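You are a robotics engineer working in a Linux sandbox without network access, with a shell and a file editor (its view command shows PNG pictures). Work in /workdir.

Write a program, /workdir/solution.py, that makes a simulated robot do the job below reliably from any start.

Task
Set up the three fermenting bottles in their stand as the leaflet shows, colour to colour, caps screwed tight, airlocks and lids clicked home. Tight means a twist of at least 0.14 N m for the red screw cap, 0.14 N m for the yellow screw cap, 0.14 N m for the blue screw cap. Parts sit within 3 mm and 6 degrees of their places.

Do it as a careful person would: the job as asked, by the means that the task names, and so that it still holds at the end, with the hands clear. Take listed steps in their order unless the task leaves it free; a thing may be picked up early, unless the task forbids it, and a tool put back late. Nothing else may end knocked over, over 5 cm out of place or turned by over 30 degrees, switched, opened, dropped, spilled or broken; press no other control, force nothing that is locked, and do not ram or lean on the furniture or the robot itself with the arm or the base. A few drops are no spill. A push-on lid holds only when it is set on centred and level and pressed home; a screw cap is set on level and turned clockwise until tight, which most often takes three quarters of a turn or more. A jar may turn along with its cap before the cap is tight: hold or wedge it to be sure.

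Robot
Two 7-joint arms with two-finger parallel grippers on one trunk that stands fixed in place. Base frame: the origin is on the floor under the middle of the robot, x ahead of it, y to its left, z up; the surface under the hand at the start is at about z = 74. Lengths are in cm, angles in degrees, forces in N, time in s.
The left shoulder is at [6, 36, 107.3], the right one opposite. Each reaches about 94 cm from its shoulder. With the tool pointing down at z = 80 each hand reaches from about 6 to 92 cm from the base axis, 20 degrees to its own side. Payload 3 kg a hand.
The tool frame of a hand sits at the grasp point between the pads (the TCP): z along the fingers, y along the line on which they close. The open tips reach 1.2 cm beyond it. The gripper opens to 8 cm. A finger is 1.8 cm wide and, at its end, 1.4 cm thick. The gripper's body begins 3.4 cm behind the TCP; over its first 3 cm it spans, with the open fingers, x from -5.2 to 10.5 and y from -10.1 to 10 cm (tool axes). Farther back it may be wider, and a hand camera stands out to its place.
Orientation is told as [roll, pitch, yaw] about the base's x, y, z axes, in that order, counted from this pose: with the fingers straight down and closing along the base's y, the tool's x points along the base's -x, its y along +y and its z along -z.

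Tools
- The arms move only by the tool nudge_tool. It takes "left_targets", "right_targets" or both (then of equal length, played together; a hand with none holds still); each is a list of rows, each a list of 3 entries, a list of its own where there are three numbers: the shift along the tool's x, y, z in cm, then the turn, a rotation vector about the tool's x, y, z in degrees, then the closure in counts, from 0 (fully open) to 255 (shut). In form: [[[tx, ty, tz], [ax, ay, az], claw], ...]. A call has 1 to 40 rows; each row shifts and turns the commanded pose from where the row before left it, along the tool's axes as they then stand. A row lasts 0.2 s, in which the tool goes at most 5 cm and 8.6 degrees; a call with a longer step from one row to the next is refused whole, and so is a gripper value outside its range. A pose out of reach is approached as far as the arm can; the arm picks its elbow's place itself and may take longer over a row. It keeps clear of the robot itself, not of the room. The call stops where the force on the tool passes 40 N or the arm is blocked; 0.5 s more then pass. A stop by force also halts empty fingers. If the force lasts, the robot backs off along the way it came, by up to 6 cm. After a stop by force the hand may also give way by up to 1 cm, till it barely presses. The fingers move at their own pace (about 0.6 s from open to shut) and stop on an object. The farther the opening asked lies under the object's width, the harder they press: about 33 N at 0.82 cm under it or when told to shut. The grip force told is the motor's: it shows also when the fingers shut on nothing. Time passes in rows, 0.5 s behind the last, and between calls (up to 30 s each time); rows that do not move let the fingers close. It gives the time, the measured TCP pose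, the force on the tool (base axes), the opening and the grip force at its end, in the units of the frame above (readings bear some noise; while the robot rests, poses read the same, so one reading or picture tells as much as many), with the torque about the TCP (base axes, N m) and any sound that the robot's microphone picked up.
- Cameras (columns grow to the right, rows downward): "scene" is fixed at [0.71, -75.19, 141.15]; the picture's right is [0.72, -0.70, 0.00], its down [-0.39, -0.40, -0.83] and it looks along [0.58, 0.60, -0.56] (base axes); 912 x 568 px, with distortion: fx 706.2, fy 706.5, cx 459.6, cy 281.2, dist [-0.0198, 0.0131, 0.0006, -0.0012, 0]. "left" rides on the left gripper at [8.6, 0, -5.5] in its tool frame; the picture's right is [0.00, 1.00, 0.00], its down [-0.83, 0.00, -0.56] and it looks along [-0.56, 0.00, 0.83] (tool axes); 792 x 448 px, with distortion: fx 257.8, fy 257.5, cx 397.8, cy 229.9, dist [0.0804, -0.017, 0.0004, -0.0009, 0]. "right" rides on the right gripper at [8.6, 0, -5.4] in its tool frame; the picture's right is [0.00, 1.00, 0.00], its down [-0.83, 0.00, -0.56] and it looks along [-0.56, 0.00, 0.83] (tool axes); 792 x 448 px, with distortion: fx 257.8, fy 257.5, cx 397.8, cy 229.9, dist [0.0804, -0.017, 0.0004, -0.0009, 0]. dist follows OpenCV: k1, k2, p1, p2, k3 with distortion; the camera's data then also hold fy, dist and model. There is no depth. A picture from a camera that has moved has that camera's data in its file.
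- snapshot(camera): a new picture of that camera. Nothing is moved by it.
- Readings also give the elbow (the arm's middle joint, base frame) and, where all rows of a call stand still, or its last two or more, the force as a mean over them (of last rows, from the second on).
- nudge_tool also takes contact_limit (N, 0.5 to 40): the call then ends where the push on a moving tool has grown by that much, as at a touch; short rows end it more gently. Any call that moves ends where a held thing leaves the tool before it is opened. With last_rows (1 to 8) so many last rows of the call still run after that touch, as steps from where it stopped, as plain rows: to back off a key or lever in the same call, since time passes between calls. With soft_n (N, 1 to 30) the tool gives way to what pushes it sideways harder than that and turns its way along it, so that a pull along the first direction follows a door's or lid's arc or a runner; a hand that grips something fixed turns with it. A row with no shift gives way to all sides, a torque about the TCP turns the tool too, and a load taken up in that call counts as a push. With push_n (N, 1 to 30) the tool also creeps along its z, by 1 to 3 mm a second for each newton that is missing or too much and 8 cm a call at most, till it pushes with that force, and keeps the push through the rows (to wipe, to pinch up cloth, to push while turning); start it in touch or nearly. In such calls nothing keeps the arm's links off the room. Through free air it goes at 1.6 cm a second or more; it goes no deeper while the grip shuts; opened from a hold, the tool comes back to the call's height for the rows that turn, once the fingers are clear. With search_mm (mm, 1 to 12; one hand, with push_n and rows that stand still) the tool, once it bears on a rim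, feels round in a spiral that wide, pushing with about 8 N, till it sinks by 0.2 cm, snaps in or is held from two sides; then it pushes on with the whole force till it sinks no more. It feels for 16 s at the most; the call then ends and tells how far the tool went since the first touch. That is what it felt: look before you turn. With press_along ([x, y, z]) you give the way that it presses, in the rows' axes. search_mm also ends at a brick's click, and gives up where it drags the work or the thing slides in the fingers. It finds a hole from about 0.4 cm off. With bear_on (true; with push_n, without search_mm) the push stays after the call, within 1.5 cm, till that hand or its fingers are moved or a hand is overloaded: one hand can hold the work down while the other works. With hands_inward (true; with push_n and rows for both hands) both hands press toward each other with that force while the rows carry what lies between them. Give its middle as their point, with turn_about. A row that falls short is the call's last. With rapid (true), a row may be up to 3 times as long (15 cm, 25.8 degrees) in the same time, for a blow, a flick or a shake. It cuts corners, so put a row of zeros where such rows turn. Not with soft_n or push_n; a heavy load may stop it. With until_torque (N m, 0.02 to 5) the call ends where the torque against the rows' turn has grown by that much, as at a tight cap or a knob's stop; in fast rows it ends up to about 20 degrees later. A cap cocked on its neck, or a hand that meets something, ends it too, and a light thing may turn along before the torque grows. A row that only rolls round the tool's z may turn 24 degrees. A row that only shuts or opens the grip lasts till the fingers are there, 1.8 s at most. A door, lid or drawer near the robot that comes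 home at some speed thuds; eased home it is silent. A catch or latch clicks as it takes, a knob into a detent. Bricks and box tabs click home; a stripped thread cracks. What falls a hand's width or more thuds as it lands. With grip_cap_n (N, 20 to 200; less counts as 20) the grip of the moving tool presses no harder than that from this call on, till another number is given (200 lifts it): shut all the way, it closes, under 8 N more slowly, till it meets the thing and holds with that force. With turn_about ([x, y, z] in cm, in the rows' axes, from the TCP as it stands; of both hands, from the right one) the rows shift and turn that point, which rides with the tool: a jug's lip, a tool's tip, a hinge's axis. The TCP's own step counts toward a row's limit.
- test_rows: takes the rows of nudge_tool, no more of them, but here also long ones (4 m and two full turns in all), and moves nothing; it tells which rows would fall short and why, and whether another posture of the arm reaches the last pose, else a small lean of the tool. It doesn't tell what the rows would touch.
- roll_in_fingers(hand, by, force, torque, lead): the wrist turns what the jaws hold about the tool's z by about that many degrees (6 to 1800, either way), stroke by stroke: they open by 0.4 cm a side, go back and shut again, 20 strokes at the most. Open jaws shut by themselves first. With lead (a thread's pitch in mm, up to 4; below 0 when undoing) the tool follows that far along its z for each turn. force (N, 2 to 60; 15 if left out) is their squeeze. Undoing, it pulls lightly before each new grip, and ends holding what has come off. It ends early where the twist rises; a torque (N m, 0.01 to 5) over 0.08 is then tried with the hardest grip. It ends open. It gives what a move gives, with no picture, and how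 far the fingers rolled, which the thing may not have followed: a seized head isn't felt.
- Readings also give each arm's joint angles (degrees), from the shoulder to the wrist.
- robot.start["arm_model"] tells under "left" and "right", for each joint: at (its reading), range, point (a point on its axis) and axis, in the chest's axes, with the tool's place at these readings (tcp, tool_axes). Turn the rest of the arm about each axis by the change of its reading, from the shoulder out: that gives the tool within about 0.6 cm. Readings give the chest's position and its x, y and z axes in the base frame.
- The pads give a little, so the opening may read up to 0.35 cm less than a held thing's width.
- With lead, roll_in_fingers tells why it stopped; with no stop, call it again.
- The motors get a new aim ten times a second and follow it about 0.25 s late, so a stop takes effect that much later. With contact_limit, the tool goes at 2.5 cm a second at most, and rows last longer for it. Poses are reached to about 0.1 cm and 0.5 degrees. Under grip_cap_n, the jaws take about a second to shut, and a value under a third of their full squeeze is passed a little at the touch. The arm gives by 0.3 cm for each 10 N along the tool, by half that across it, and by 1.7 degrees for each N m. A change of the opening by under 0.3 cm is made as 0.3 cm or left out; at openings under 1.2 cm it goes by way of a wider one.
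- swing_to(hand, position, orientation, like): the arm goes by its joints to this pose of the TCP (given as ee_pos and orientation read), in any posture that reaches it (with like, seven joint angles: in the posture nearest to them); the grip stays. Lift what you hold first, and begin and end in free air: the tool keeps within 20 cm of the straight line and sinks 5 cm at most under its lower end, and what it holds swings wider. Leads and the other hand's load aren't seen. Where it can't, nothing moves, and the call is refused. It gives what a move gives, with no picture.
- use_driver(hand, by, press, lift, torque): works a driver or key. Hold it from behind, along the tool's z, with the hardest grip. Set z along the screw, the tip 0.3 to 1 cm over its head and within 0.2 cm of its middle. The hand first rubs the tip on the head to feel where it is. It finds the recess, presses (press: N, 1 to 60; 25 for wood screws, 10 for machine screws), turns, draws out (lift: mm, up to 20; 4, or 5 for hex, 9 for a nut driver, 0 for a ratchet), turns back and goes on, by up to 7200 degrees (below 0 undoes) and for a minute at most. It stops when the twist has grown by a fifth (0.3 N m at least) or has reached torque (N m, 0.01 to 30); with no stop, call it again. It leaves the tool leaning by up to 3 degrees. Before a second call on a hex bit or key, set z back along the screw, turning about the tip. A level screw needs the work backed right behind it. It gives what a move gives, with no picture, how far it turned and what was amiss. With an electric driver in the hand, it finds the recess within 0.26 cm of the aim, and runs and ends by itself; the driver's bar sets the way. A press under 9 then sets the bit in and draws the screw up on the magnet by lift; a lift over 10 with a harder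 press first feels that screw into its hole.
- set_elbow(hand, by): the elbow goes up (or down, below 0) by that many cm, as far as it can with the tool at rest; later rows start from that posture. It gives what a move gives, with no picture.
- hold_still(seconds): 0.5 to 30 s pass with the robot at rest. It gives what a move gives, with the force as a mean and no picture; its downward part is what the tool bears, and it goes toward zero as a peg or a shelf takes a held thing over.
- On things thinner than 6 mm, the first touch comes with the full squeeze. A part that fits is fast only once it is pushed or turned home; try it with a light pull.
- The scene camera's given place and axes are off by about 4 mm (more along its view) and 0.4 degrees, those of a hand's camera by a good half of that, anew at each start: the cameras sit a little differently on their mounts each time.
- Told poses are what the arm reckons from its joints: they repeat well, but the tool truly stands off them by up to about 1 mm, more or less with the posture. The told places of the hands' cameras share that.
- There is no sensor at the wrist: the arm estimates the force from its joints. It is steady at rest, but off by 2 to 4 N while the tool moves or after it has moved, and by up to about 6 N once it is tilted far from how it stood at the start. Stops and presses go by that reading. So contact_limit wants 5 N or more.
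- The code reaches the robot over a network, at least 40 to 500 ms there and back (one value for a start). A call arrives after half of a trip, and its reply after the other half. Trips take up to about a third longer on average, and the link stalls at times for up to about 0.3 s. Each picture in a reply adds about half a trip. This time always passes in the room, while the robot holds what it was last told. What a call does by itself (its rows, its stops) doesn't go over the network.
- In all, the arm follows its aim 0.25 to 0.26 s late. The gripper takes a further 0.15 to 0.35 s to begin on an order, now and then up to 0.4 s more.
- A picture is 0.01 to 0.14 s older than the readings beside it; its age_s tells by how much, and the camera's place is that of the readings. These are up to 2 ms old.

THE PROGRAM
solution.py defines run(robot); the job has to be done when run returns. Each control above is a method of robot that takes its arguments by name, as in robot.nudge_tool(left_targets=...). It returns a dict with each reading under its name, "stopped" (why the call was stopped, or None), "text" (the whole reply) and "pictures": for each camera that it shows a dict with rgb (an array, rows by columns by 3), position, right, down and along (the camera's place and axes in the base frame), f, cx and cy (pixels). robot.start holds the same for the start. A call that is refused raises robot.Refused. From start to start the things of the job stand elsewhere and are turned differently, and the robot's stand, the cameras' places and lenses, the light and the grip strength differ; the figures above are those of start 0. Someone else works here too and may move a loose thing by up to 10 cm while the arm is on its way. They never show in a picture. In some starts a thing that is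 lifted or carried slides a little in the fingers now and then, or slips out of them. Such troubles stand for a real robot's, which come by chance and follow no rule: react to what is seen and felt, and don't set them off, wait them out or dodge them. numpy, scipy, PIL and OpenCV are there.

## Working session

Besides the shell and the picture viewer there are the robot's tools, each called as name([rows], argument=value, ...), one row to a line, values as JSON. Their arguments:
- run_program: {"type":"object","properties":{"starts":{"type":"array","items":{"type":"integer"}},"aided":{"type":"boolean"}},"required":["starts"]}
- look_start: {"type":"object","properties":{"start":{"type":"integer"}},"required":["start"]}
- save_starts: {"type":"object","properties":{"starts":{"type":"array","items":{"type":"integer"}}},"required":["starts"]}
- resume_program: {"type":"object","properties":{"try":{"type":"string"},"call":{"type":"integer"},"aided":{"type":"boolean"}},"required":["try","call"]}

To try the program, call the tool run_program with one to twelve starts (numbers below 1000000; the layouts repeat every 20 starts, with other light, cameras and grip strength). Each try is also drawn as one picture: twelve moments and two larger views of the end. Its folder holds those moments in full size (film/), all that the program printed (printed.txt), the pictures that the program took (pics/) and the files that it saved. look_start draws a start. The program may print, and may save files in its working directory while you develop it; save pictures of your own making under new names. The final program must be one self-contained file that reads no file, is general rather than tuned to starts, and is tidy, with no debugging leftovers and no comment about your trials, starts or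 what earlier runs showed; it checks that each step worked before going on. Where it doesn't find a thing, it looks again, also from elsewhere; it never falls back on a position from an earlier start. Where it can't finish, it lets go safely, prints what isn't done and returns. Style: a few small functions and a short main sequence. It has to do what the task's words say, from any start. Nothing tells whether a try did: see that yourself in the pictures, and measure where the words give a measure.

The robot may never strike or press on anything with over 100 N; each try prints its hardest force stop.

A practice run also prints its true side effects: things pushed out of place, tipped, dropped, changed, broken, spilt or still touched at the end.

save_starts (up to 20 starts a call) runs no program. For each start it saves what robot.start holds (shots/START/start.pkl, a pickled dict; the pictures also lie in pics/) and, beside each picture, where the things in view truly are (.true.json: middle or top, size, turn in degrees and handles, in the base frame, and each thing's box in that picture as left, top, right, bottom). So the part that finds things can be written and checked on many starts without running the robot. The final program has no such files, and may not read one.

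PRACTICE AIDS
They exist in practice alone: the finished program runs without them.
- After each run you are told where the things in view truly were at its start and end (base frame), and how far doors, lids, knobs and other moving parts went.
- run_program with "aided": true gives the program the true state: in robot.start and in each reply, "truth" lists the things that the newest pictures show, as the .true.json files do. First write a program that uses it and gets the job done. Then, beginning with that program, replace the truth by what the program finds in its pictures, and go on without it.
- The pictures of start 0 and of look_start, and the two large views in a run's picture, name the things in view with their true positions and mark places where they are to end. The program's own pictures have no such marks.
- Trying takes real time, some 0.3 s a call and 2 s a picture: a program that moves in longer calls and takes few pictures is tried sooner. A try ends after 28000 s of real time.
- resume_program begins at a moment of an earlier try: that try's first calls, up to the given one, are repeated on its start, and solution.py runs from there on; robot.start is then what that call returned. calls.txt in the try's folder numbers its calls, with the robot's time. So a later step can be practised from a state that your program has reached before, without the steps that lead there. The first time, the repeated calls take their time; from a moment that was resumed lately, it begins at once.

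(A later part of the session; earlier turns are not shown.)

```bash
cd /workdir && ls && wc -l src/* && grep -n "true_to_colour" -n src/*.py && sed -n 1,140p src/g_job.py
```

```text
__pycache__
dev
pics
runs
shots
solution.py
src
start0
  120 src/a_model.py
  186 src/b_see.py
  160 src/c_fit.py
  184 src/d_world.py
  222 src/e_arm.py
  170 src/f_plan.py
  455 src/g_job.py
 1497 total
src/g_job.py:112:def true_to_colour(view, world, hider):
# ---------------------------------------------------------------- looking round

OUTLOOKS = {"left": [(40, 34), (47, 6), (64, 10), (56, 40)],
            "right": [(43, -24), (59, -22), (64, -52), (54, -74), (40, -78), (50, -56)]}
CLOSE = (8, 6, 4, 3, 2, 2)  # pixels within which edges are sought in a close view, round by round


def rest_pose(arm):
    return np.array([32, 64 * arm.sign, 110, 0, 0, 0.0])


def travel(arm, world, goal):
    """Takes the hand to a pose, fast only where there is plenty of room."""
    if abs(goal - arm.aim).max() > 1:
        obstacles = world.obstacles()
        way = next((w for w in routes(arm, obstacles, goal)[:12] if arm.can_follow(w)), None)
        if way is None:
            arm.shunned.append(goal)
            raise Failed(f"the {arm.side} arm finds no way")
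        for pose in way:
            roomy = arm.clearance(obstacles, trail([arm.aim, pose], 2.5, 12), arm.balls()).min() > 4.5
            arm.go(pose, pace=FAST if roomy and pose[2] > arm.aim[2] - 3 else SLOW)


def park(arms, world, but=None):
    """Takes the hands to their rest poses, and there unwinds a shoulder that has crept round."""
    for arm in arms:
        if arm is not but or arm.crept > 80:
            travel(arm, world, rest_pose(arm))
        if arm.crept > 20 and apart(arm.aim, rest_pose(arm)) < 2:
            arm.swing(rest_pose(arm))


def tour(arms, aside):
    """Pictures of the whole table from high above it, taken from the rest poses and back."""
    views = []
    for arm in arms:
        arm.grip(8)
        for x, y in OUTLOOKS[arm.side]:
            arm.go(np.array([x - abs(aside), y + aside, 110, 0, 15, 0]), pace=FAST)
            views.append(arm.look())
        arm.go(rest_pose(arm), pace=FAST)
    return views


def calibrate(arm, stand, leaflet):
    """Finds the camera's fix from views round the stand; returns the stand as this arm sees it."""
    place, views = np.array([min(stand.top[0] - 2, leaflet[:, 0].min() - 10), stand.top[1], 0]), []
    outward = azimuth(place - arm.shoulder)
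    poses = [np.array([*place[:2], z, 0, pitch, outward - arm.sign * yaw])
             for yaw, pitch, z in [(0, -25, 97), (-90, 0, 94), (0, 0, 94), (90, 0, 94), (180, 0, 94), (90, 25, 95)]]
    arm.go(raised(poses[0], 10), pace=FAST)
    for pose in poses:
        if arm.can_follow([pose]):
            arm.go(pose, pace=FAST)
            views.append(arm.look())
    arm.go(raised(arm.aim, 10), rest_pose(arm), pace=FAST)
    return stand.refined(views, [1, 1, 0.05, 1e-3, 1e-3, 3] + [0.2] * 6, (14, 12, 10, *CLOSE))


def survey(arms):
    """Finds the stand, the parts and the obstacles, and brings both arms to agree on where they are."""
    for arm in arms:
        arm.go(raised(arm.aim, 110 - arm.aim[2]), rest_pose(arm), pace=FAST)
    for aside in (0, 6, -6):
        views = tour(arms, aside)
        if stand := find_stand(views):
            break
    else:
        raise Failed("the stand is not to be seen")
    leaflet, _ = backdrop(views, stand)
    seen = [calibrate(arm, stand, leaflet) for arm in arms]
    stand = Stand(np.append(np.mean([s.top[:2] for s in seen], 0), TABLE + STAND_SIZE[2]), seen[0].yaw)
    for arm, own in zip(arms, seen):
        arm.camera.offset = stand.top - own.top
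        arm.aim = arm.pose
    world = World(stand, *backdrop(views, stand))
    world.find_parts(views)
    world.find_clutter(views)
    world.find_spots()
    note_world(arms, world, seen)  # DBG
    return world


def on_table(view, part):
    """A loose part as a close view shows it: much as it was, or else stood up or fallen over."""
    def fitted(axes):
        rough = max((match(view, rested(part, axis), 1.5) for axis in axes), key=lambda p: p.score)
        fine = refine([view], [rough], [0.2, 0.2, 1e-3, 1e-3, 1e-3, 5 if rough.lying else 1e-3], CLOSE[2:])
        return replace(fine, score=rough.score + fine.score)

    seen = fitted(heading(azimuth(part.axis) + np.arange(-30, 31, 10)) if part.lying else [part.axis])
    if seen.score < 1.45 or part.tumbled:
        axes = resting_axes(part.kind, fallen=True) + [-UP, -seen.axis] * (part.kind == "cap")
        others = [replace(fitted([a]), tumbled=True) for a in axes if part.kind not in CUPS or a[2] or a @ part.axis > -0.1]
        seen = max([seen, *others], key=lambda p: p.score + 0.15 * (p is seen and part.kind != "cap"))
    note_fit("loose", part, seen)  # DBG
    return way_round([view], seen) if seen.tumbled else seen


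def in_fingers(view, pose, held):
    """The held part as a view shows it; it may have slid or swung between the pads."""
    part, axes, fits = in_room(pose, held), frame(pose).T, []
    for x, z, swing in grid(*[[0, -0.4, 0.4, -0.8, 0.8]] * 2, [0, -5, 5]).reshape(-1, 3):
        about = turn(swing * axes[1])
        guess = replace(part, centre=pose[:3] + about @ (part.centre - pose[:3]) + [x, 0, z] @ axes, axis=about @ part.axis)
        fits.append(refine([view], [guess], [0.2, 0.05, 0.2, 0.5, 2 if swing else 0.5, 0.5], (7, 5, 3, 2), axes))
    stiffness = 0.004 * max(HALF[part.kind], 3)
    return max(fits, key=lambda p: p.score - 0.1 * np.linalg.norm(p.centre - part.centre) - stiffness * angle(p.axis, part.axis))


def true_to_colour(view, world, hider):
    """Of the colour that a view shows on the stand's strips and the stacks, the share that belongs there."""
    hiders, own, total = [hider, *sum(world.stacks.values(), [])], 0, 1
    for colour, stack in world.stacks.items():
        strip = line(*world.stand.at(HOLE[colour] + np.array([-2.8, 2.8]), STRIP_ASIDE))
        points = visible_edges(view, [strip, *(circle(painted_middle(p), UP, RADIUS[p.kind] + 0.03) for p in stack)], hiders)[0]
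        if len(points):
            seen = {c: view.sample(view.maps[c], points[None]).sum() for c in COLOURS}
            own, total = own + seen[colour], total + sum(seen.values())
    return own / total


def seat_in_view(view, world, kind, colour, hider):
    """A part's seat as a close view shows it, by the stack under it or, while that is mere glass, by the stand."""
    seat, stack, fits = world.seat(kind, colour), world.stacks[colour][:STEPS.index(kind)], []
    spread = [0.25, 0.25, 0.15] + [0.01] * 3
    for start in grid(*[[0, -0.35, 0.35]] * 2, [0]).reshape(-1, 3):
        if len(stack) > 1:
            guess = [replace(p, centre=p.centre + start) for p in stack[:4]]
            fit = refine([view], guess, spread, CLOSE, hiders=[hider, *stack[4:]])
            fits.append((fit.score, fit.centre - stack[:4][-1].centre))
        else:
            guess = replace(world.stand, top=world.stand.top + start)
            fit = guess.refined([view], spread, CLOSE, [hider, *sum(world.stacks.values(), [])])
            fits.append((fit.score, fit.top - world.stand.top))
    score, shift = max(fits, key=lambda f: f[0] - 0.2 * np.linalg.norm(f[1]))
    log("SEAT", round(score, 2), shift)  # DBG
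    if score < 0.35:
        raise Failed(f"the seat of the {seat} is not where it was")
```

```bash
cd /workdir && sed -n 140,455p src/g_job.py
```

```text
        raise Failed(f"the seat of the {seat} is not where it was")
    return replace(seat, centre=seat.centre + shift, score=score)


def height_over_seat(view, world, kind, colour, expected):
    """How far over its seat a view shows a part that has been put there."""
    seat = seat_in_view(view, world, kind, colour, world.seat(kind, colour))
    part, hiders = replace(seat, centre=seat.centre + expected * UP), world.stacks[colour] * (kind == "bell")
    fits = [refine([view], [part], [0.08, 0.08, 0.3, 1, 1, 1], reaches, hiders=hiders) for reaches in (CLOSE, CLOSE[3:])]
    fit = max(fits, key=lambda p: p.score)
    log("SITS", part, round(fit.score, 2), round(match(view, part, 0.3).score, 2), fit.centre - part.centre, err(seat))  # DBG
    if fit.score + match(view, part, 0.3).score < 1 or abs(fit.centre[2] - part.centre[2]) > 0.9:
        raise Failed(f"the {part} is not on its seat")
    world.centre_stack(colour, fit.centre)
    return fit.centre[2] - seat.centre[2]


# ---------------------------------------------------------------- doing

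# How far over its seat a part first meets what takes it, and how far over it a light push leaves it.
ENTRY = {"bottle": 2.0, "ring": 2.9, "cap": 1.5, "airlock": 1.8, "bell": 3.0, "lid": 1.7}
RESTS = {"bottle": 0.0, "ring": 0.0, "cap": 0.42, "airlock": 0.15, "bell": 0.3, "lid": 0.3}
CLICKS = ("airlock", "lid")
NUDGES = [(0, 0), (0, 0), (0.22, 0), (-0.22, 0), (0, 0.22), (0, -0.22), (0.45, 0), (-0.45, 0)]
TIGHT, CAP_PUSH, THREAD = 0.14, 22.0, 540.0  # N m, N, degrees


def pick(arm, world, part, grasp):
    """Takes a loose part off the table."""
    width = span(in_tool(grasp, part))
    arm.grip(width + PLAY)
    travel(arm, world, raised(grasp, HOVER))
    arm.shunned.append(grasp)  # until it has worked
    for _ in range(2):
        before, seen = replace(part), on_table(arm.look(), part)
        if seen.score < 1.05:
            world.loose.remove(part)
            raise Failed(f"the {part} is not where it was")
        part.centre, part.axis, part.tumbled = seen.centre, seen.axis, seen.tumbled
        swung = wrapped(azimuth(part.axis) - azimuth(before.axis)) if part.lying else 0
        if angle(part.axis, before.axis) > 40:
            raise Failed(f"the {part} does not rest as it seemed to")
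        grasp = grasps(part, grasp[4], [grasp[5] + swung])[0]
        arm.go(raised(grasp, HOVER - 1))
        if apart(part.centre, before.centre) < 0.6:
            break
    if arm.lower(grasp) > 0.3:
        raise Failed(f"something is in the way of the {part}")
    arm.grip(0)
    if abs(arm.read("opening") - width) > 0.4:
        raise Failed(f"the fingers missed the {part}")
    arm.held = in_tool(arm.pose, part)
    arm.held.centre[1] = 0
    arm.shunned.pop()
    world.loose.remove(part)
    note_held("picked", arm)  # DBG
    arm.go(raised(arm.aim, HOVER))


def put_aside(arms, arm, world):
    """Sets the held part down on free table."""
    pose = reachable(arm, world, ways_to_put_aside(arms, arm, world))
    if pose is None:
        raise Failed(f"there is no room for the {arm.held}")
    travel(arm, world, raised(pose, 4.5))
    if arm.lower(raised(pose, -0.3)) > 4:
        arm.shunned.append(pose)
        raise Failed(f"the {arm.held} does not get down to the table")
    world.loose.append(settled(in_room(pose, arm.held)))
    arm.release(span(arm.held) + PLAY)
    arm.go(raised(arm.aim, HOVER))


def drag(arms, world, part):
    """Drags a part that no hand can grasp into the open."""
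    for _, arm, pose, way in ways_to_drag(arms, world, part)[:24:4]:
        park(arms, world, but=arm)
        if reachable(arm, world, [(0, pose)]) is not None:
            log("DRAG", part, part.centre, arm.side, pose, way)  # DBG
            arm.grip(0)
            travel(arm, world, raised(pose, HOVER))
            arm.lower(raised(pose, -1.3))
            arm.press(8)
            arm.move(arm.aim + way, CREEP, contact_limit=20)
            return arm.go(raised(arm.aim, HOVER))


def shift(arms, world, part):
    """Moves a part from where it is hard to mount to where that is easy."""
    for _, arm, picks in ways_to_grasp(arms, world, part)[:6]:
        park(arms, world, but=arm)
        if (grasp := reachable(arm, world, picks)) is not None:
            log("SHIFT", part, part.centre, arm.side, grasp, picks[0][0])  # DBG
            pick(arm, world, part, grasp)
            return put_aside(arms, arm, world)
    drag(arms, world, part)
    raise Failed(f"no hand could grasp the {part}")


def make_room(arms, world):
    """Moves the parts that the bottles would hem in."""
    for part in [p for p in world.loose if p.kind != "bottle"]:
        later = world.ahead(part.kind)
        if cheapest(plans(arms, later, part, world.stack_for(part))) > AWKWARD:
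            if cheapest(ways_to_grasp(arms, world, part)) + 1 < cheapest(ways_to_grasp(arms, later, part)):
                shift(arms, world, part)


def fetch(arms, world, seat, colour, limit):
    """Picks up the part for a seat, if it can be mounted in one go at less than that cost; returns the arm that has it."""
    options = [(*plan, part) for part in world.loose_for(seat) for plan in plans(arms, world, part, colour)]
    for cost, arm, picks, puts, part in sorted((o for o in options if o[0] < limit), key=lambda o: o[0]):
        park(arms, world, but=arm)
        if (grasp := reachable(arm, world, picks)) is not None and reachable(arm, world, puts) is not None:
            log("FETCH", part, part.centre, arm.side, grasp, round(cost, 2))  # DBG
            pick(arm, world, part, grasp)
            return arm


def aligned(arm, world, colour, yaw):
    """The pose that brings the held part onto its seat, from one view of both."""
    note_held("hover", arm, world.seat(arm.held.kind, colour))  # DBG
    view = arm.look()
    part = in_fingers(view, arm.pose, arm.held)
    log("HELD", round(part.score, 2), in_tool(arm.pose, part).centre - arm.held.centre, round(upright_pitch(in_tool(arm.pose, part)) - upright_pitch(arm.held), 1), err(part))  # DBG
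    if part.score < 0.5:
        raise Failed(f"the {part} has shifted too far in the fingers")
    arm.held = in_tool(arm.pose, part)
    return settings(arm.held, seat_in_view(view, world, part.kind, colour, part).centre, upright_pitch(arm.held), [yaw])[0]


def insert(arm, world, colour, pose):
    """Lowers the held part onto its seat; where it lands on a rim, lifts it, looks again and tries a little aside."""
    kind = arm.held.kind
    for nudge in NUDGES:
        arm.go(raised(pose, ENTRY[kind] + 2))
        pose = aligned(arm, world, colour, pose[5])
        pose[:3] += nudge @ heading(pose[5] + np.array([0, 90]))
        arm.go(raised(pose, ENTRY[kind] + 0.6))
        arm.heard = ""
        if arm.lower(raised(pose, RESTS[kind] - 0.4), pushes=5) < 0.8:
            return
    raise Failed(f"the {arm.held} does not go in")


def press_home(arm):
    """Presses down, harder and harder, until there is a click."""
    lowest = arm.pose[2] - 1.2
    while "snap" not in arm.heard:
        if arm.read("wrist_force")[2] > 31 or arm.pose[2] < lowest or arm.move(raised(arm.aim, -0.2), CREEP):
            if "snap" not in arm.heard:
                raise Failed(f"the {arm.held} did not click")


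def check_seated(arm, world, kind, colour):
    height_over_seat(arm.look(), world, kind, colour, RESTS[kind] * (kind == "cap"))
    world.stacks[colour].append(world.seat(kind, colour))


def press_again(arm, part, yaw):
    """Presses a mounted part down, which may be home already and then gives no click."""
    arm.grip(WIDTH[part.kind] + ROOMY)
    arm.lower(grasps(part, 0, [yaw])[0])
    arm.grip(0)
    arm.heard = ""
    with suppress(Failed):
        press_home(arm)
    arm.release(WIDTH[part.kind] + ROOMY)
    arm.go(raised(arm.aim, HOVER))


def seated(arms, world, seat, colour):
    """Whether a look from a new side shows a part on its seat."""
    obstacles, poses = world.obstacles(world.stacks[colour]), grasps(seat, 0, YAWS)
    outlooks = [(cost, arm, pose) for arm in arms for cost, pose in ranked(arm, obstacles, poses, WIDTH[seat.kind] + ROOMY)]
    for _, arm, pose in sorted(outlooks, key=lambda outlook: outlook[0])[:1]:
        arm.shunned.append(pose)
        park(arms, world, but=arm)
        travel(arm, world, raised(pose, HOVER))
        with suppress(Failed):
            check_seated(arm, world, seat.kind, colour)
    found = len(world.stacks[colour]) > STEPS.index(seat.kind)
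    if found and seat.kind in CLICKS:
        press_again(arm, world.stacks[colour][-1], pose[5])
    return found


def mount(arms, world, kind, colour):
    """Fetches a part, puts it on its seat and checks that it is there; one that has gone astray may be there already."""
    seat = world.seat(kind, colour)
    astray = sum(not p.tumbled for p in world.loose_for(seat)) < world.wanted().count((kind, seat.colour))
    if len(world.stacks[colour]) > STEPS.index(kind) or astray and seated(arms, world, seat, colour):
        return
    if not world.loose_for(seat):
        raise Failed(f"the {seat} is not to be seen")
    arm = fetch(arms, world, seat, colour, AWKWARD)
    if arm is None:
        shift(arms, world, world.loose_for(seat)[0])
        arm = fetch(arms, world, seat, colour, TOO_DEAR)
    pose = arm and reachable(arm, world, ways_to_seat(arm, world.obstacles(world.stacks[colour]), arm.held, seat))
    if pose is None:
        raise Failed(f"no hand gets the {seat} to its seat")
    travel(arm, world, raised(pose, ENTRY[kind] + 2))
    insert(arm, world, colour, pose)
    if kind in CLICKS:
        press_home(arm)
    note_held("in", arm, seat)  # DBG
    arm.release(span(arm.held) + ROOMY)
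    arm.go(raised(arm.aim, HOVER))
    note_held("after", arm, seat)  # DBG
    check_seated(arm, world, kind, colour)


def stroke(arm, start, length):
    """Grips the cap, bears down so that its bottle stays put, and turns; returns how far, and the mean twist."""
    arm.go(start, start, pace=(1.2, 8))
    arm.grip(0)
    if abs(arm.read("opening") - WIDTH["cap"]) > 0.4:
        raise Failed("the fingers missed the cap")
    arm.press(CAP_PUSH)
    arm.press(CAP_PUSH)
    twists = []
    while not twists or len(twists) < 6 and arm.pose[2] > start[2] - 0.55:
        arm.press(CAP_PUSH, length / 6)
        twists.append(arm.read("ft_torque")[2])
        note_turn(arm, STATE["cap"])  # DBG
    if arm.pose[2] < start[2] - 1.2:
        raise Failed("the fingers slid off the cap")
    arm.release(WIDTH["cap"] + ROOMY)
    return len(twists) * length / 6, np.mean(twists)


def tighten(arms, world, colour):
    """Screws a cap down by two turns or more, until a stroke takes enough more twist than the free-running first."""
    cap = world.stacks[colour][-1]
    arm, length, start = max(((a, *longest_stroke(a, world, cap)) for a in arms), key=lambda o: o[1] + 0.5 * o[0].aim[0])
    log("TIGHTEN", colour, arm.side, length, start); STATE["cap"] = cap  # DBG
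    if length < 45:
        raise Failed(f"no hand has room to turn the {cap}")
    park(arms, world, but=arm)
    arm.grip(WIDTH["cap"] + ROOMY)
    travel(arm, world, raised(start, HOVER))
    note_held("cap", arm, cap)  # DBG
    start[:3] += seat_in_view(arm.look(), world, "cap", colour, replace(cap, centre=cap.centre + RESTS["cap"] * UP)).centre - cap.centre
    arm.go(raised(start, 3))
    if arm.lower(raised(start, RESTS["cap"])) > 0.3:
        arm.shunned.append(start)
        raise Failed(f"something is in the way of the {cap}")
    turned, twists = 0, []
    while turned < 720 or twists[-1] - twists[0] < TIGHT and turned < 1400:
        degrees, twist = stroke(arm, raised(start, 0.05 + RESTS["cap"] * max(0, 1 - turned / THREAD)), length)
        turned, twists = turned + degrees, [*twists, twist]
    arm.go(raised(arm.aim, HOVER))
    note_held("tight", arm, cap)  # DBG
    if height_over_seat(arm.look(), world, "cap", colour, 0) > 0.3:
        raise Failed(f"the {cap} is not screwed down")
    twist = twists[-1] - twists[0]
    print(f"the {cap} is tight" if twist >= TIGHT else f"not done: the {cap} is down but may be slack", f"({twist:.2f} N m)")
    log("TWISTS", np.array(twists))  # DBG


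def empty_hands(arms, world):
    """Lifts the hands, puts down what they hold and parks them; where that fails, first goes back by the joints."""
    for by_joints in (False, False, True, True, True):
        try:
            for arm in arms:
                if arm.held is None:
                    arm.release(max(arm.read("opening") + PLAY, 3))
                arm.move(raised(arm.aim, np.clip(109 - arm.aim[2], 0, 30 if by_joints else HOVER)))
                arm.aim = arm.pose
                if by_joints:
                    arm.swing(rest_pose(arm))
                if arm.held:
                    arm.look()  # DBG
                    put_aside(arms, arm, world)
            return park(arms, world)
        except Failed as trouble:
            print(f"{trouble}; backing off")
            log("FAILED2", trouble)  # DBG
    raise Failed("the hands do not get clear")


def persist(step, arms, world, *what):
    """Tries a step until it works, looking the table over again after each failure; tells whether it did."""
    for aside in (0, 5, -5) * 3:
        try:
            step(arms, world, *what)
            return True
        except Failed as trouble:
            print(f"{trouble}; looking again")
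            log("FAILED", trouble)  # DBG
        empty_hands(arms, world)
        views = tour(arms, aside)
        world.follow_stand(views)
        world.find_parts(views, fallen=True)
        note_loose(world)  # DBG
    return False


def run(robot):
    robot = Spy(robot)  # DBG
    arms, undone = [Arm(robot, side) for side in ("left", "right")], {}
    try:
        world = survey(arms)
        persist(make_room, arms, world)
        for kind in STEPS:
            for colour in (c for c in COLOURS if c not in undone):
                if not persist(mount, arms, world, kind, colour) or kind == "cap" and not persist(tighten, arms, world, colour):
                    undone[colour] = kind
        empty_hands(arms, world)
    except Failed as trouble:
        print("not done:", trouble)
    finally:  # DBG
        dump()  # DBG
    for colour, kind in undone.items():
        print(f"not done: the {colour} bottle from its {kind} on")
```

```bash
cd /workdir && cat src/a_model.py src/b_see.py
```

```text
"""Sets up three fermenting bottles in their stand. Lengths in cm, angles in degrees, forces in N."""
from contextlib import suppress
from dataclasses import dataclass, field, replace

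import cv2
import numpy as np
from scipy import ndimage
from scipy.spatial import cKDTree
from scipy.spatial.transform import Rotation

UP = np.array([0.0, 0.0, 1.0])
TABLE = 74.0
COLOURS = ("yellow", "red", "blue")  # the middle one first, while there is most room round it
STEPS = ("bottle", "ring", "cap", "airlock", "bell", "lid")

# ---------------------------------------------------------------- the parts and the hand

# A part is a pile of tubes about its axis: outer radius, inner radius, from, to, share of its colour.
TUBES = {
    "bottle": [(2.72, 0, -3.58, -0.08, 1), (2.71, 0, -3.59, -0.07, 0), (2.73, 0, -3.12, -0.62, 1)],
    "ring": [(2.2, 1.57, -0.4, 0.53, 1)],
    "cap": [(1.84, 0, -1.1, 0.68, 1), (0.9, 0.48, 0.68, 1.12, 0), (0.49, 0, 0.68, 0.69, 0)],
    "airlock": [(1.5, 0, -1.19, 2.3, 0.9), (1.25, 0, 2.3, 2.35, 0.9), (1.52, 0, -0.43, 0.16, 1),
                (1.52, 0, 1.06, 1.08, 1), (0.4, 0, -3.02, 3.06, 0.8)],
    "bell": [(0.9, 0, -1.47, 1.52, 1), (0.9, 0, 1.5, 1.53, 1), (0.66, 0, -1.48, -1.47, 0)],
    "lid": [(1.8, 0, -0.92, 1.02, 1)],
    "glass": [(2.7, 0, -6.3, 1.0, 0), (1.55, 0, 2.9, 6.3, 0)],  # a bottle's body and neck
}
CUPS = ("bell", "lid")  # their outline is the same either way round
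RADIUS = {"bottle": 2.7, "ring": 2.2, "cap": 1.85, "airlock": 1.5, "bell": 0.9, "lid": 1.8}
HALF = {"bottle": 6.3, "ring": 0.5, "cap": 1.15, "airlock": 3.05, "bell": 1.55, "lid": 1.0}
WIDTH = {"bottle": 3.0, "ring": 4.4, "cap": 3.65, "airlock": 3.0, "bell": 1.8, "lid": 3.6}  # where it is held
# Height of each mounted part's middle over the table.
SEAT = {"bottle": 7.3, "ring": 11.2, "cap": 13.4, "airlock": 15.8, "bell": 17.6, "lid": 18.6}
STAND_SIZE = np.array([25.0, 9.0, 3.0])
HOLE = {"red": -8.0, "yellow": 0.0, "blue": 8.0}
HOLE_RADIUS, STRIP_ASIDE = 2.78, -3.8


@dataclass(eq=False)
class Part:
    """A round part. Its axis points to the end that is on top once it is mounted; if it has tumbled, that is in doubt."""
    kind: str
    colour: str
    centre: np.ndarray
    axis: np.ndarray
    score: float = 0.0
    tumbled: bool = False

    def __str__(self):
        return f"{self.colour} {self.kind}"

    @property
    def lying(self):
        return abs(self.axis[2]) < 0.5

    @property
    def inverted(self):
        return self.axis[2] < -0.5


def unit(v):
    return v / np.maximum(np.linalg.norm(v, axis=-1, keepdims=True), 1e-9)


def heading(yaw):
    a = np.radians(yaw)
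    return np.stack([np.cos(a), np.sin(a), 0 * a], -1)


def azimuth(v):
    return np.degrees(np.arctan2(v[..., 1], v[..., 0]))


def turn(vector):
    return Rotation.from_rotvec(vector, degrees=True).as_matrix()


def wrapped(degrees):
    return (degrees + 180) % 360 - 180


def angle(a, b):
    return np.degrees(np.arccos(np.clip((a * b).sum(-1), -1, 1)))


def square_to(axis, v):
    """The direction of v's share that is square to the axis."""
    return unit(v - axis * (v * axis).sum(-1, keepdims=True))


def across(axis):
    """Two unit vectors square to the axis and to each other."""
    u = unit(np.cross(axis, UP if abs(axis[2]) < 0.9 else [1.0, 0, 0]))
    return u, np.cross(axis, u)


def grid(*ranges):
    return np.stack(np.meshgrid(*ranges, indexing="ij"), -1)


def peak(values):
    return np.unravel_index(values.argmax(), values.shape)


def hand_balls(opening):
    """Balls (x, y, z, radius) that fill the hand, in the tool frame; the first ten are the fingers."""
    finger = [(0.7, 0.5, 0.8), (0.75, -0.4, 0.9), (1.2, -1.4, 1.0), (1.6, -2.3, 1.1), (1.7, -3.2, 1.1)]
    balls = [(0, s * (opening / 2 + y), z, r) for s in (-1, 1) for y, z, r in finger]
    balls += [(x, y, -4.7, 1.35) for x in (-0.9, 0.9) for y in np.linspace(-9, 9, 11)]
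    balls += [(0, y, z, 2.6) for y in np.linspace(-7.8, 7.8, 7) for z in (-6.5, -9)]
    balls += [(-3.8, 0, -5.7, 1.9), (9.3, 0, -6.4, 2.3), (6.5, 0, -8.2, 1.5), (4, 0, -9, 1.5)]
    balls += [(0, 0, z, 5.0) for z in (-13.5, -17, -21, -25)]
    balls += [(5, s * 5, -13, 2.8) for s in (-1, 1)]
    return np.array(balls, float)


HAND = len(hand_balls(0))


# ---------------------------------------------------------------- seeing

def ramp(x, low, high):
    return np.clip((x - low) / (high - low), 0, 1)


class Camera:
    """What is learnt about a hand camera: its white, its shift and turn on the mount, its arm's offset."""

    def __init__(self, picture):
        rgb = picture["rgb"]
        fingers = np.concatenate([rgb[-48:-8, 150:200], rgb[-48:-8, -192:-142]]).reshape(-1, 3)
        self.white = 2.05 * np.median(fingers, 0).astype(np.float32)
        self.fix, self.offset = np.zeros(6), np.zeros(3)


class View:
    """One picture, with a map of each part colour. balls are the fingers, in the base frame."""

    def __init__(self, picture, camera, balls):
        self.lens, self.camera, self.balls = picture, camera, balls
        self.told_axes = np.array([picture[k] for k in ("right", "down", "along")], float)
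        self.rgb = cv2.GaussianBlur(picture["rgb"].astype(np.float32), (0, 0), 0.6) / camera.white
        r, g, b = np.log(self.rgb + 0.02).transpose(2, 0, 1)
        warm, lemon, lit = r - g, g - b, ramp(self.rgb.max(2), 0.07, 0.16)
        grey, spot = abs(warm) + abs(lemon), cv2.GaussianBlur(b, (0, 0), 2.5) - cv2.GaussianBlur(b, (0, 0), 8)
        self.maps = {
            "red": ramp(warm - 0.8 * np.maximum(lemon, 0), 0.18, 0.62) * lit,
            "yellow": ramp(lemon - 1.1 * warm, 0.1, 0.54) * ramp(warm, 0, 0.08) * lit,
            "blue": ramp(-lemon, 0.02, 0.38) * lit,
            "white": ramp(grey, 0.45, 0.25) * ramp(spot, 0.03, 0.17) * lit,  # spots only: the table has glare
            "paper": ramp(grey, 0.42, 0.2) * ramp(self.rgb[..., 1], 0.15, 0.38),
        }

    @property
    def eye(self):
        return self.lens["position"] + self.camera.offset + self.camera.fix[:3] @ self.told_axes

    @property
    def axes(self):
        return turn(self.camera.fix[3:]).T @ self.told_axes

    def project(self, points):
        x, y, z = np.moveaxis((points - self.eye) @ self.axes.T, -1, 0)
        x, y = x / np.maximum(z, 0.1), y / np.maximum(z, 0.1)
        k1, k2, p1, p2, k3 = self.lens["dist"]
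        r2 = np.minimum(x * x + y * y, 3.5)
        k = 1 + r2 * (k1 + r2 * (k2 + r2 * k3))
        u = x * k + 2 * p1 * x * y + p2 * (r2 + 2 * x * x)
        v = y * k + 2 * p2 * x * y + p1 * (r2 + 2 * y * y)
        return np.stack([self.lens["f"] * u + self.lens["cx"], self.lens["fy"] * v + self.lens["cy"]], -1)

    def ray(self, pixel):
        k = self.lens
        matrix = np.array([[k["f"], 0, k["cx"]], [0, k["fy"], k["cy"]], [0, 0, 1]])
        x, y = cv2.undistortPoints(np.array([[pixel]], float), matrix, np.array(k["dist"], float))[0, 0]
        return np.array([x, y, 1]) @ self.axes

    def at_height(self, ray, z):
        return self.eye + ray * (z - self.eye[2]) / min(ray[2], -1e-3)

    def sample(self, image, points):
        """The image at a two-dimensional array of points."""
        return cv2.remap(image, self.project(points).astype(np.float32), None, cv2.INTER_LINEAR)

    def shows(self, points):
        """Which points are in the picture and not behind a finger."""
        pixels = self.project(points)
        inside = ((pixels > 3) & (pixels < np.array(self.rgb.shape[1::-1]) - 4)).all(-1)
        rays, balls = points - self.eye, self.balls[:, :3] - self.eye
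        nearest = unit(rays) @ balls.T
        hit = (balls ** 2).sum(1) - nearest ** 2 < (self.balls[:, 3] + 0.15) ** 2
        return inside & ~(hit & (nearest < np.linalg.norm(rays, axis=-1)[..., None] + 0.5)).any(-1)

    def blobs(self, colour):
        """Rays through the middles of the patches of a colour."""
        _, _, stats, middles = cv2.connectedComponentsWithStats((self.maps[colour] > 0.35).astype(np.uint8))
        return [self.ray(m) for m, s in zip(middles[1:], stats[1:]) if 25 < s[cv2.CC_STAT_AREA] < 12000]


def cast(parts, eye, rays):
    """How far each unit ray goes till it meets one of the parts, and the share of colour there."""
    depth, paint = np.full(rays.shape[:-1], np.inf), np.zeros(rays.shape[:-1], np.float32)
    for part in parts:
        start = eye - part.centre
        height, climb = start @ part.axis, rays @ part.axis + 1e-9
        slant = 1 - climb ** 2 + 1e-8
        middle = (height * climb - rays @ start) / slant
        miss = start @ start - height ** 2 - slant * middle ** 2
        for outer, inner, low, high, share in TUBES[part.kind]:
            body, bore = (np.sqrt(np.maximum(r * r - miss, 0) / slant) for r in (outer, inner))
            ends = np.sort([(low - height) / climb, (high - height) / climb], 0)
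            enter = np.maximum(ends[0], middle - body)
            enter = np.where(abs(enter - middle) < bore, middle + bore, enter)
            hit = (enter < np.minimum(ends[1], middle + body)) & (enter < depth)
            depth[hit], paint[hit] = enter[hit], share
    return depth, paint


def painted_middle(part):
    """The middle of a part's patch of colour; of a standing bell only the top is bright."""
    if part.kind == "bell":
        return part.centre + 1.515 * abs(part.axis[2]) * UP
    return part.centre + part.axis * np.mean(TUBES[part.kind][0][2:4])


def overlap(seen, paint, window):
    """For each shift, how well a painted shape and a colour map cover each other (0 to 1)."""
    both, found = cv2.matchTemplate(seen, paint, cv2.TM_CCORR), cv2.matchTemplate(seen ** 2, window, cv2.TM_CCORR)
    return both / (found + (paint ** 2).sum() - both + 1e-6)


def likeness(rgb, shape, window):
    """For each shift, how much a picture looks like a white shape on a darker ground (0 to 1)."""
    shape = cv2.GaussianBlur(shape, (0, 0), 0.8)
    alike = np.nan_to_num(cv2.matchTemplate(rgb.min(2), shape, cv2.TM_CCOEFF_NORMED, mask=window), posinf=0).clip(0, 1)
    pale = cv2.matchTemplate(ramp(rgb.min(2) / (rgb.max(2) + 0.05), 0.5, 0.7), shape, cv2.TM_CCORR) / (shape.sum() + 1e-6)
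    return alike ** 3 * pale


def match(view, part, slack):
    """The part, slid level by up to slack to where its colour fits best; its score tells how well."""
    step, middle = 0.15, painted_middle(part)
    size, play = int((np.hypot(RADIUS[part.kind], min(HALF[part.kind], 3)) + 0.5) / step), int(slack / step)
    axes = np.array(across(unit(middle - view.eye)))
    span = np.arange(-size - play, size + play + 1) * step
    points = middle + grid(span, span) @ axes
    inner = points[play:len(span) - play, play:len(span) - play]
    rays, visible = unit(inner - view.eye), view.shows(inner)
    depth, paint = cast([part], view.eye, rays)
    window = visible * cv2.dilate(np.float32(depth < np.inf), cv2.getStructuringElement(cv2.MORPH_ELLIPSE, (9, 9)))
    if part.colour == "white":
        top = paint * np.float32(ramp(view.eye[2] + depth.clip(max=1e3) * rays[..., 2] - middle[2], -0.2, 0))
        scores = np.maximum(*(likeness(view.sample(view.rgb, points), top + side * paint, window) for side in (0, 1)))
    else:
        levels = (0, 0.5) if part.kind in ("bottle", "airlock") else (0.4, 0.9)
        scores = overlap(ramp(view.sample(view.maps[part.colour], points), *levels), paint * visible, window)
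    best = peak(scores)
    moved = view.at_height(middle + (np.array(best) - play) * step @ axes - view.eye, middle[2])
    return replace(part, centre=part.centre + moved - middle, score=float(scores[best]))


def resting(kind, colour, where, axis):
    """A part that rests on the table with its coloured piece over the given place."""
    part = Part(kind, colour, np.zeros(3), axis)
    part.centre = np.append((where - painted_middle(part))[:2], TABLE + (RADIUS if part.lying else HALF)[kind])
    return part


def rested(part, axis):
    """The same part at the same place, resting with that axis."""
    return replace(part, centre=resting(part.kind, part.colour, painted_middle(part), axis).centre, axis=axis)


def apart(a, b):
    return np.linalg.norm((a - b)[..., :2], axis=-1)


def confirm(views, part, slack=0.75, most=None):
    """The part as the nearest views see it; near ones count most, those that it is hidden from least."""
    views = sorted((v for v in views if v.shows(painted_middle(part))), key=lambda v: apart(v.eye, part.centre))[:most]
    if not views:
        return replace(part, score=0.0)
    fits = [match(v, part, slack) for v in views]
    scores = np.array([p.score for p in fits])
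    weights = (0.1 + ramp(scores, 0.4, 0.7)) / [np.sum((v.eye - part.centre) ** 2) for v in views]
    centre = np.average([p.centre for p in fits], 0, weights * (scores + 0.01) ** 3)
    return replace(part, centre=centre, score=np.average(scores, 0, weights))


def candidates(views, kind, colour, axes, near):
    """All places that near accepts where such a part may rest, with the best of the given axes."""
    rough, tried, found = [], [], []
    for axis in [a for a in axes if a[2]] + [a for a in axes if not a[2]][:9:2]:
        height = painted_middle(resting(kind, colour, np.zeros(3), axis))[2]
        spots = [(v, v.at_height(ray, height)) for v in views for ray in v.blobs(colour)]
        rough += [match(v, resting(kind, colour, w, axis), 2.4 if kind == "bottle" else 1.2) for v, w in spots if near(w)]
    for guess in sorted(rough, key=lambda p: -p.score):
        if guess.score > 0.4 and all(apart(painted_middle(guess), w) > 1.2 for w in tried):
            tried.append(painted_middle(guess))
            if confirm(views, guess).score > 0.35:
                poses = [confirm(views, rested(guess, axis), 1.0, 3) for axis in axes]
                found.append(confirm(views, max(poses, key=lambda p: p.score - 0.08 * p.lying)))
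    return found
```

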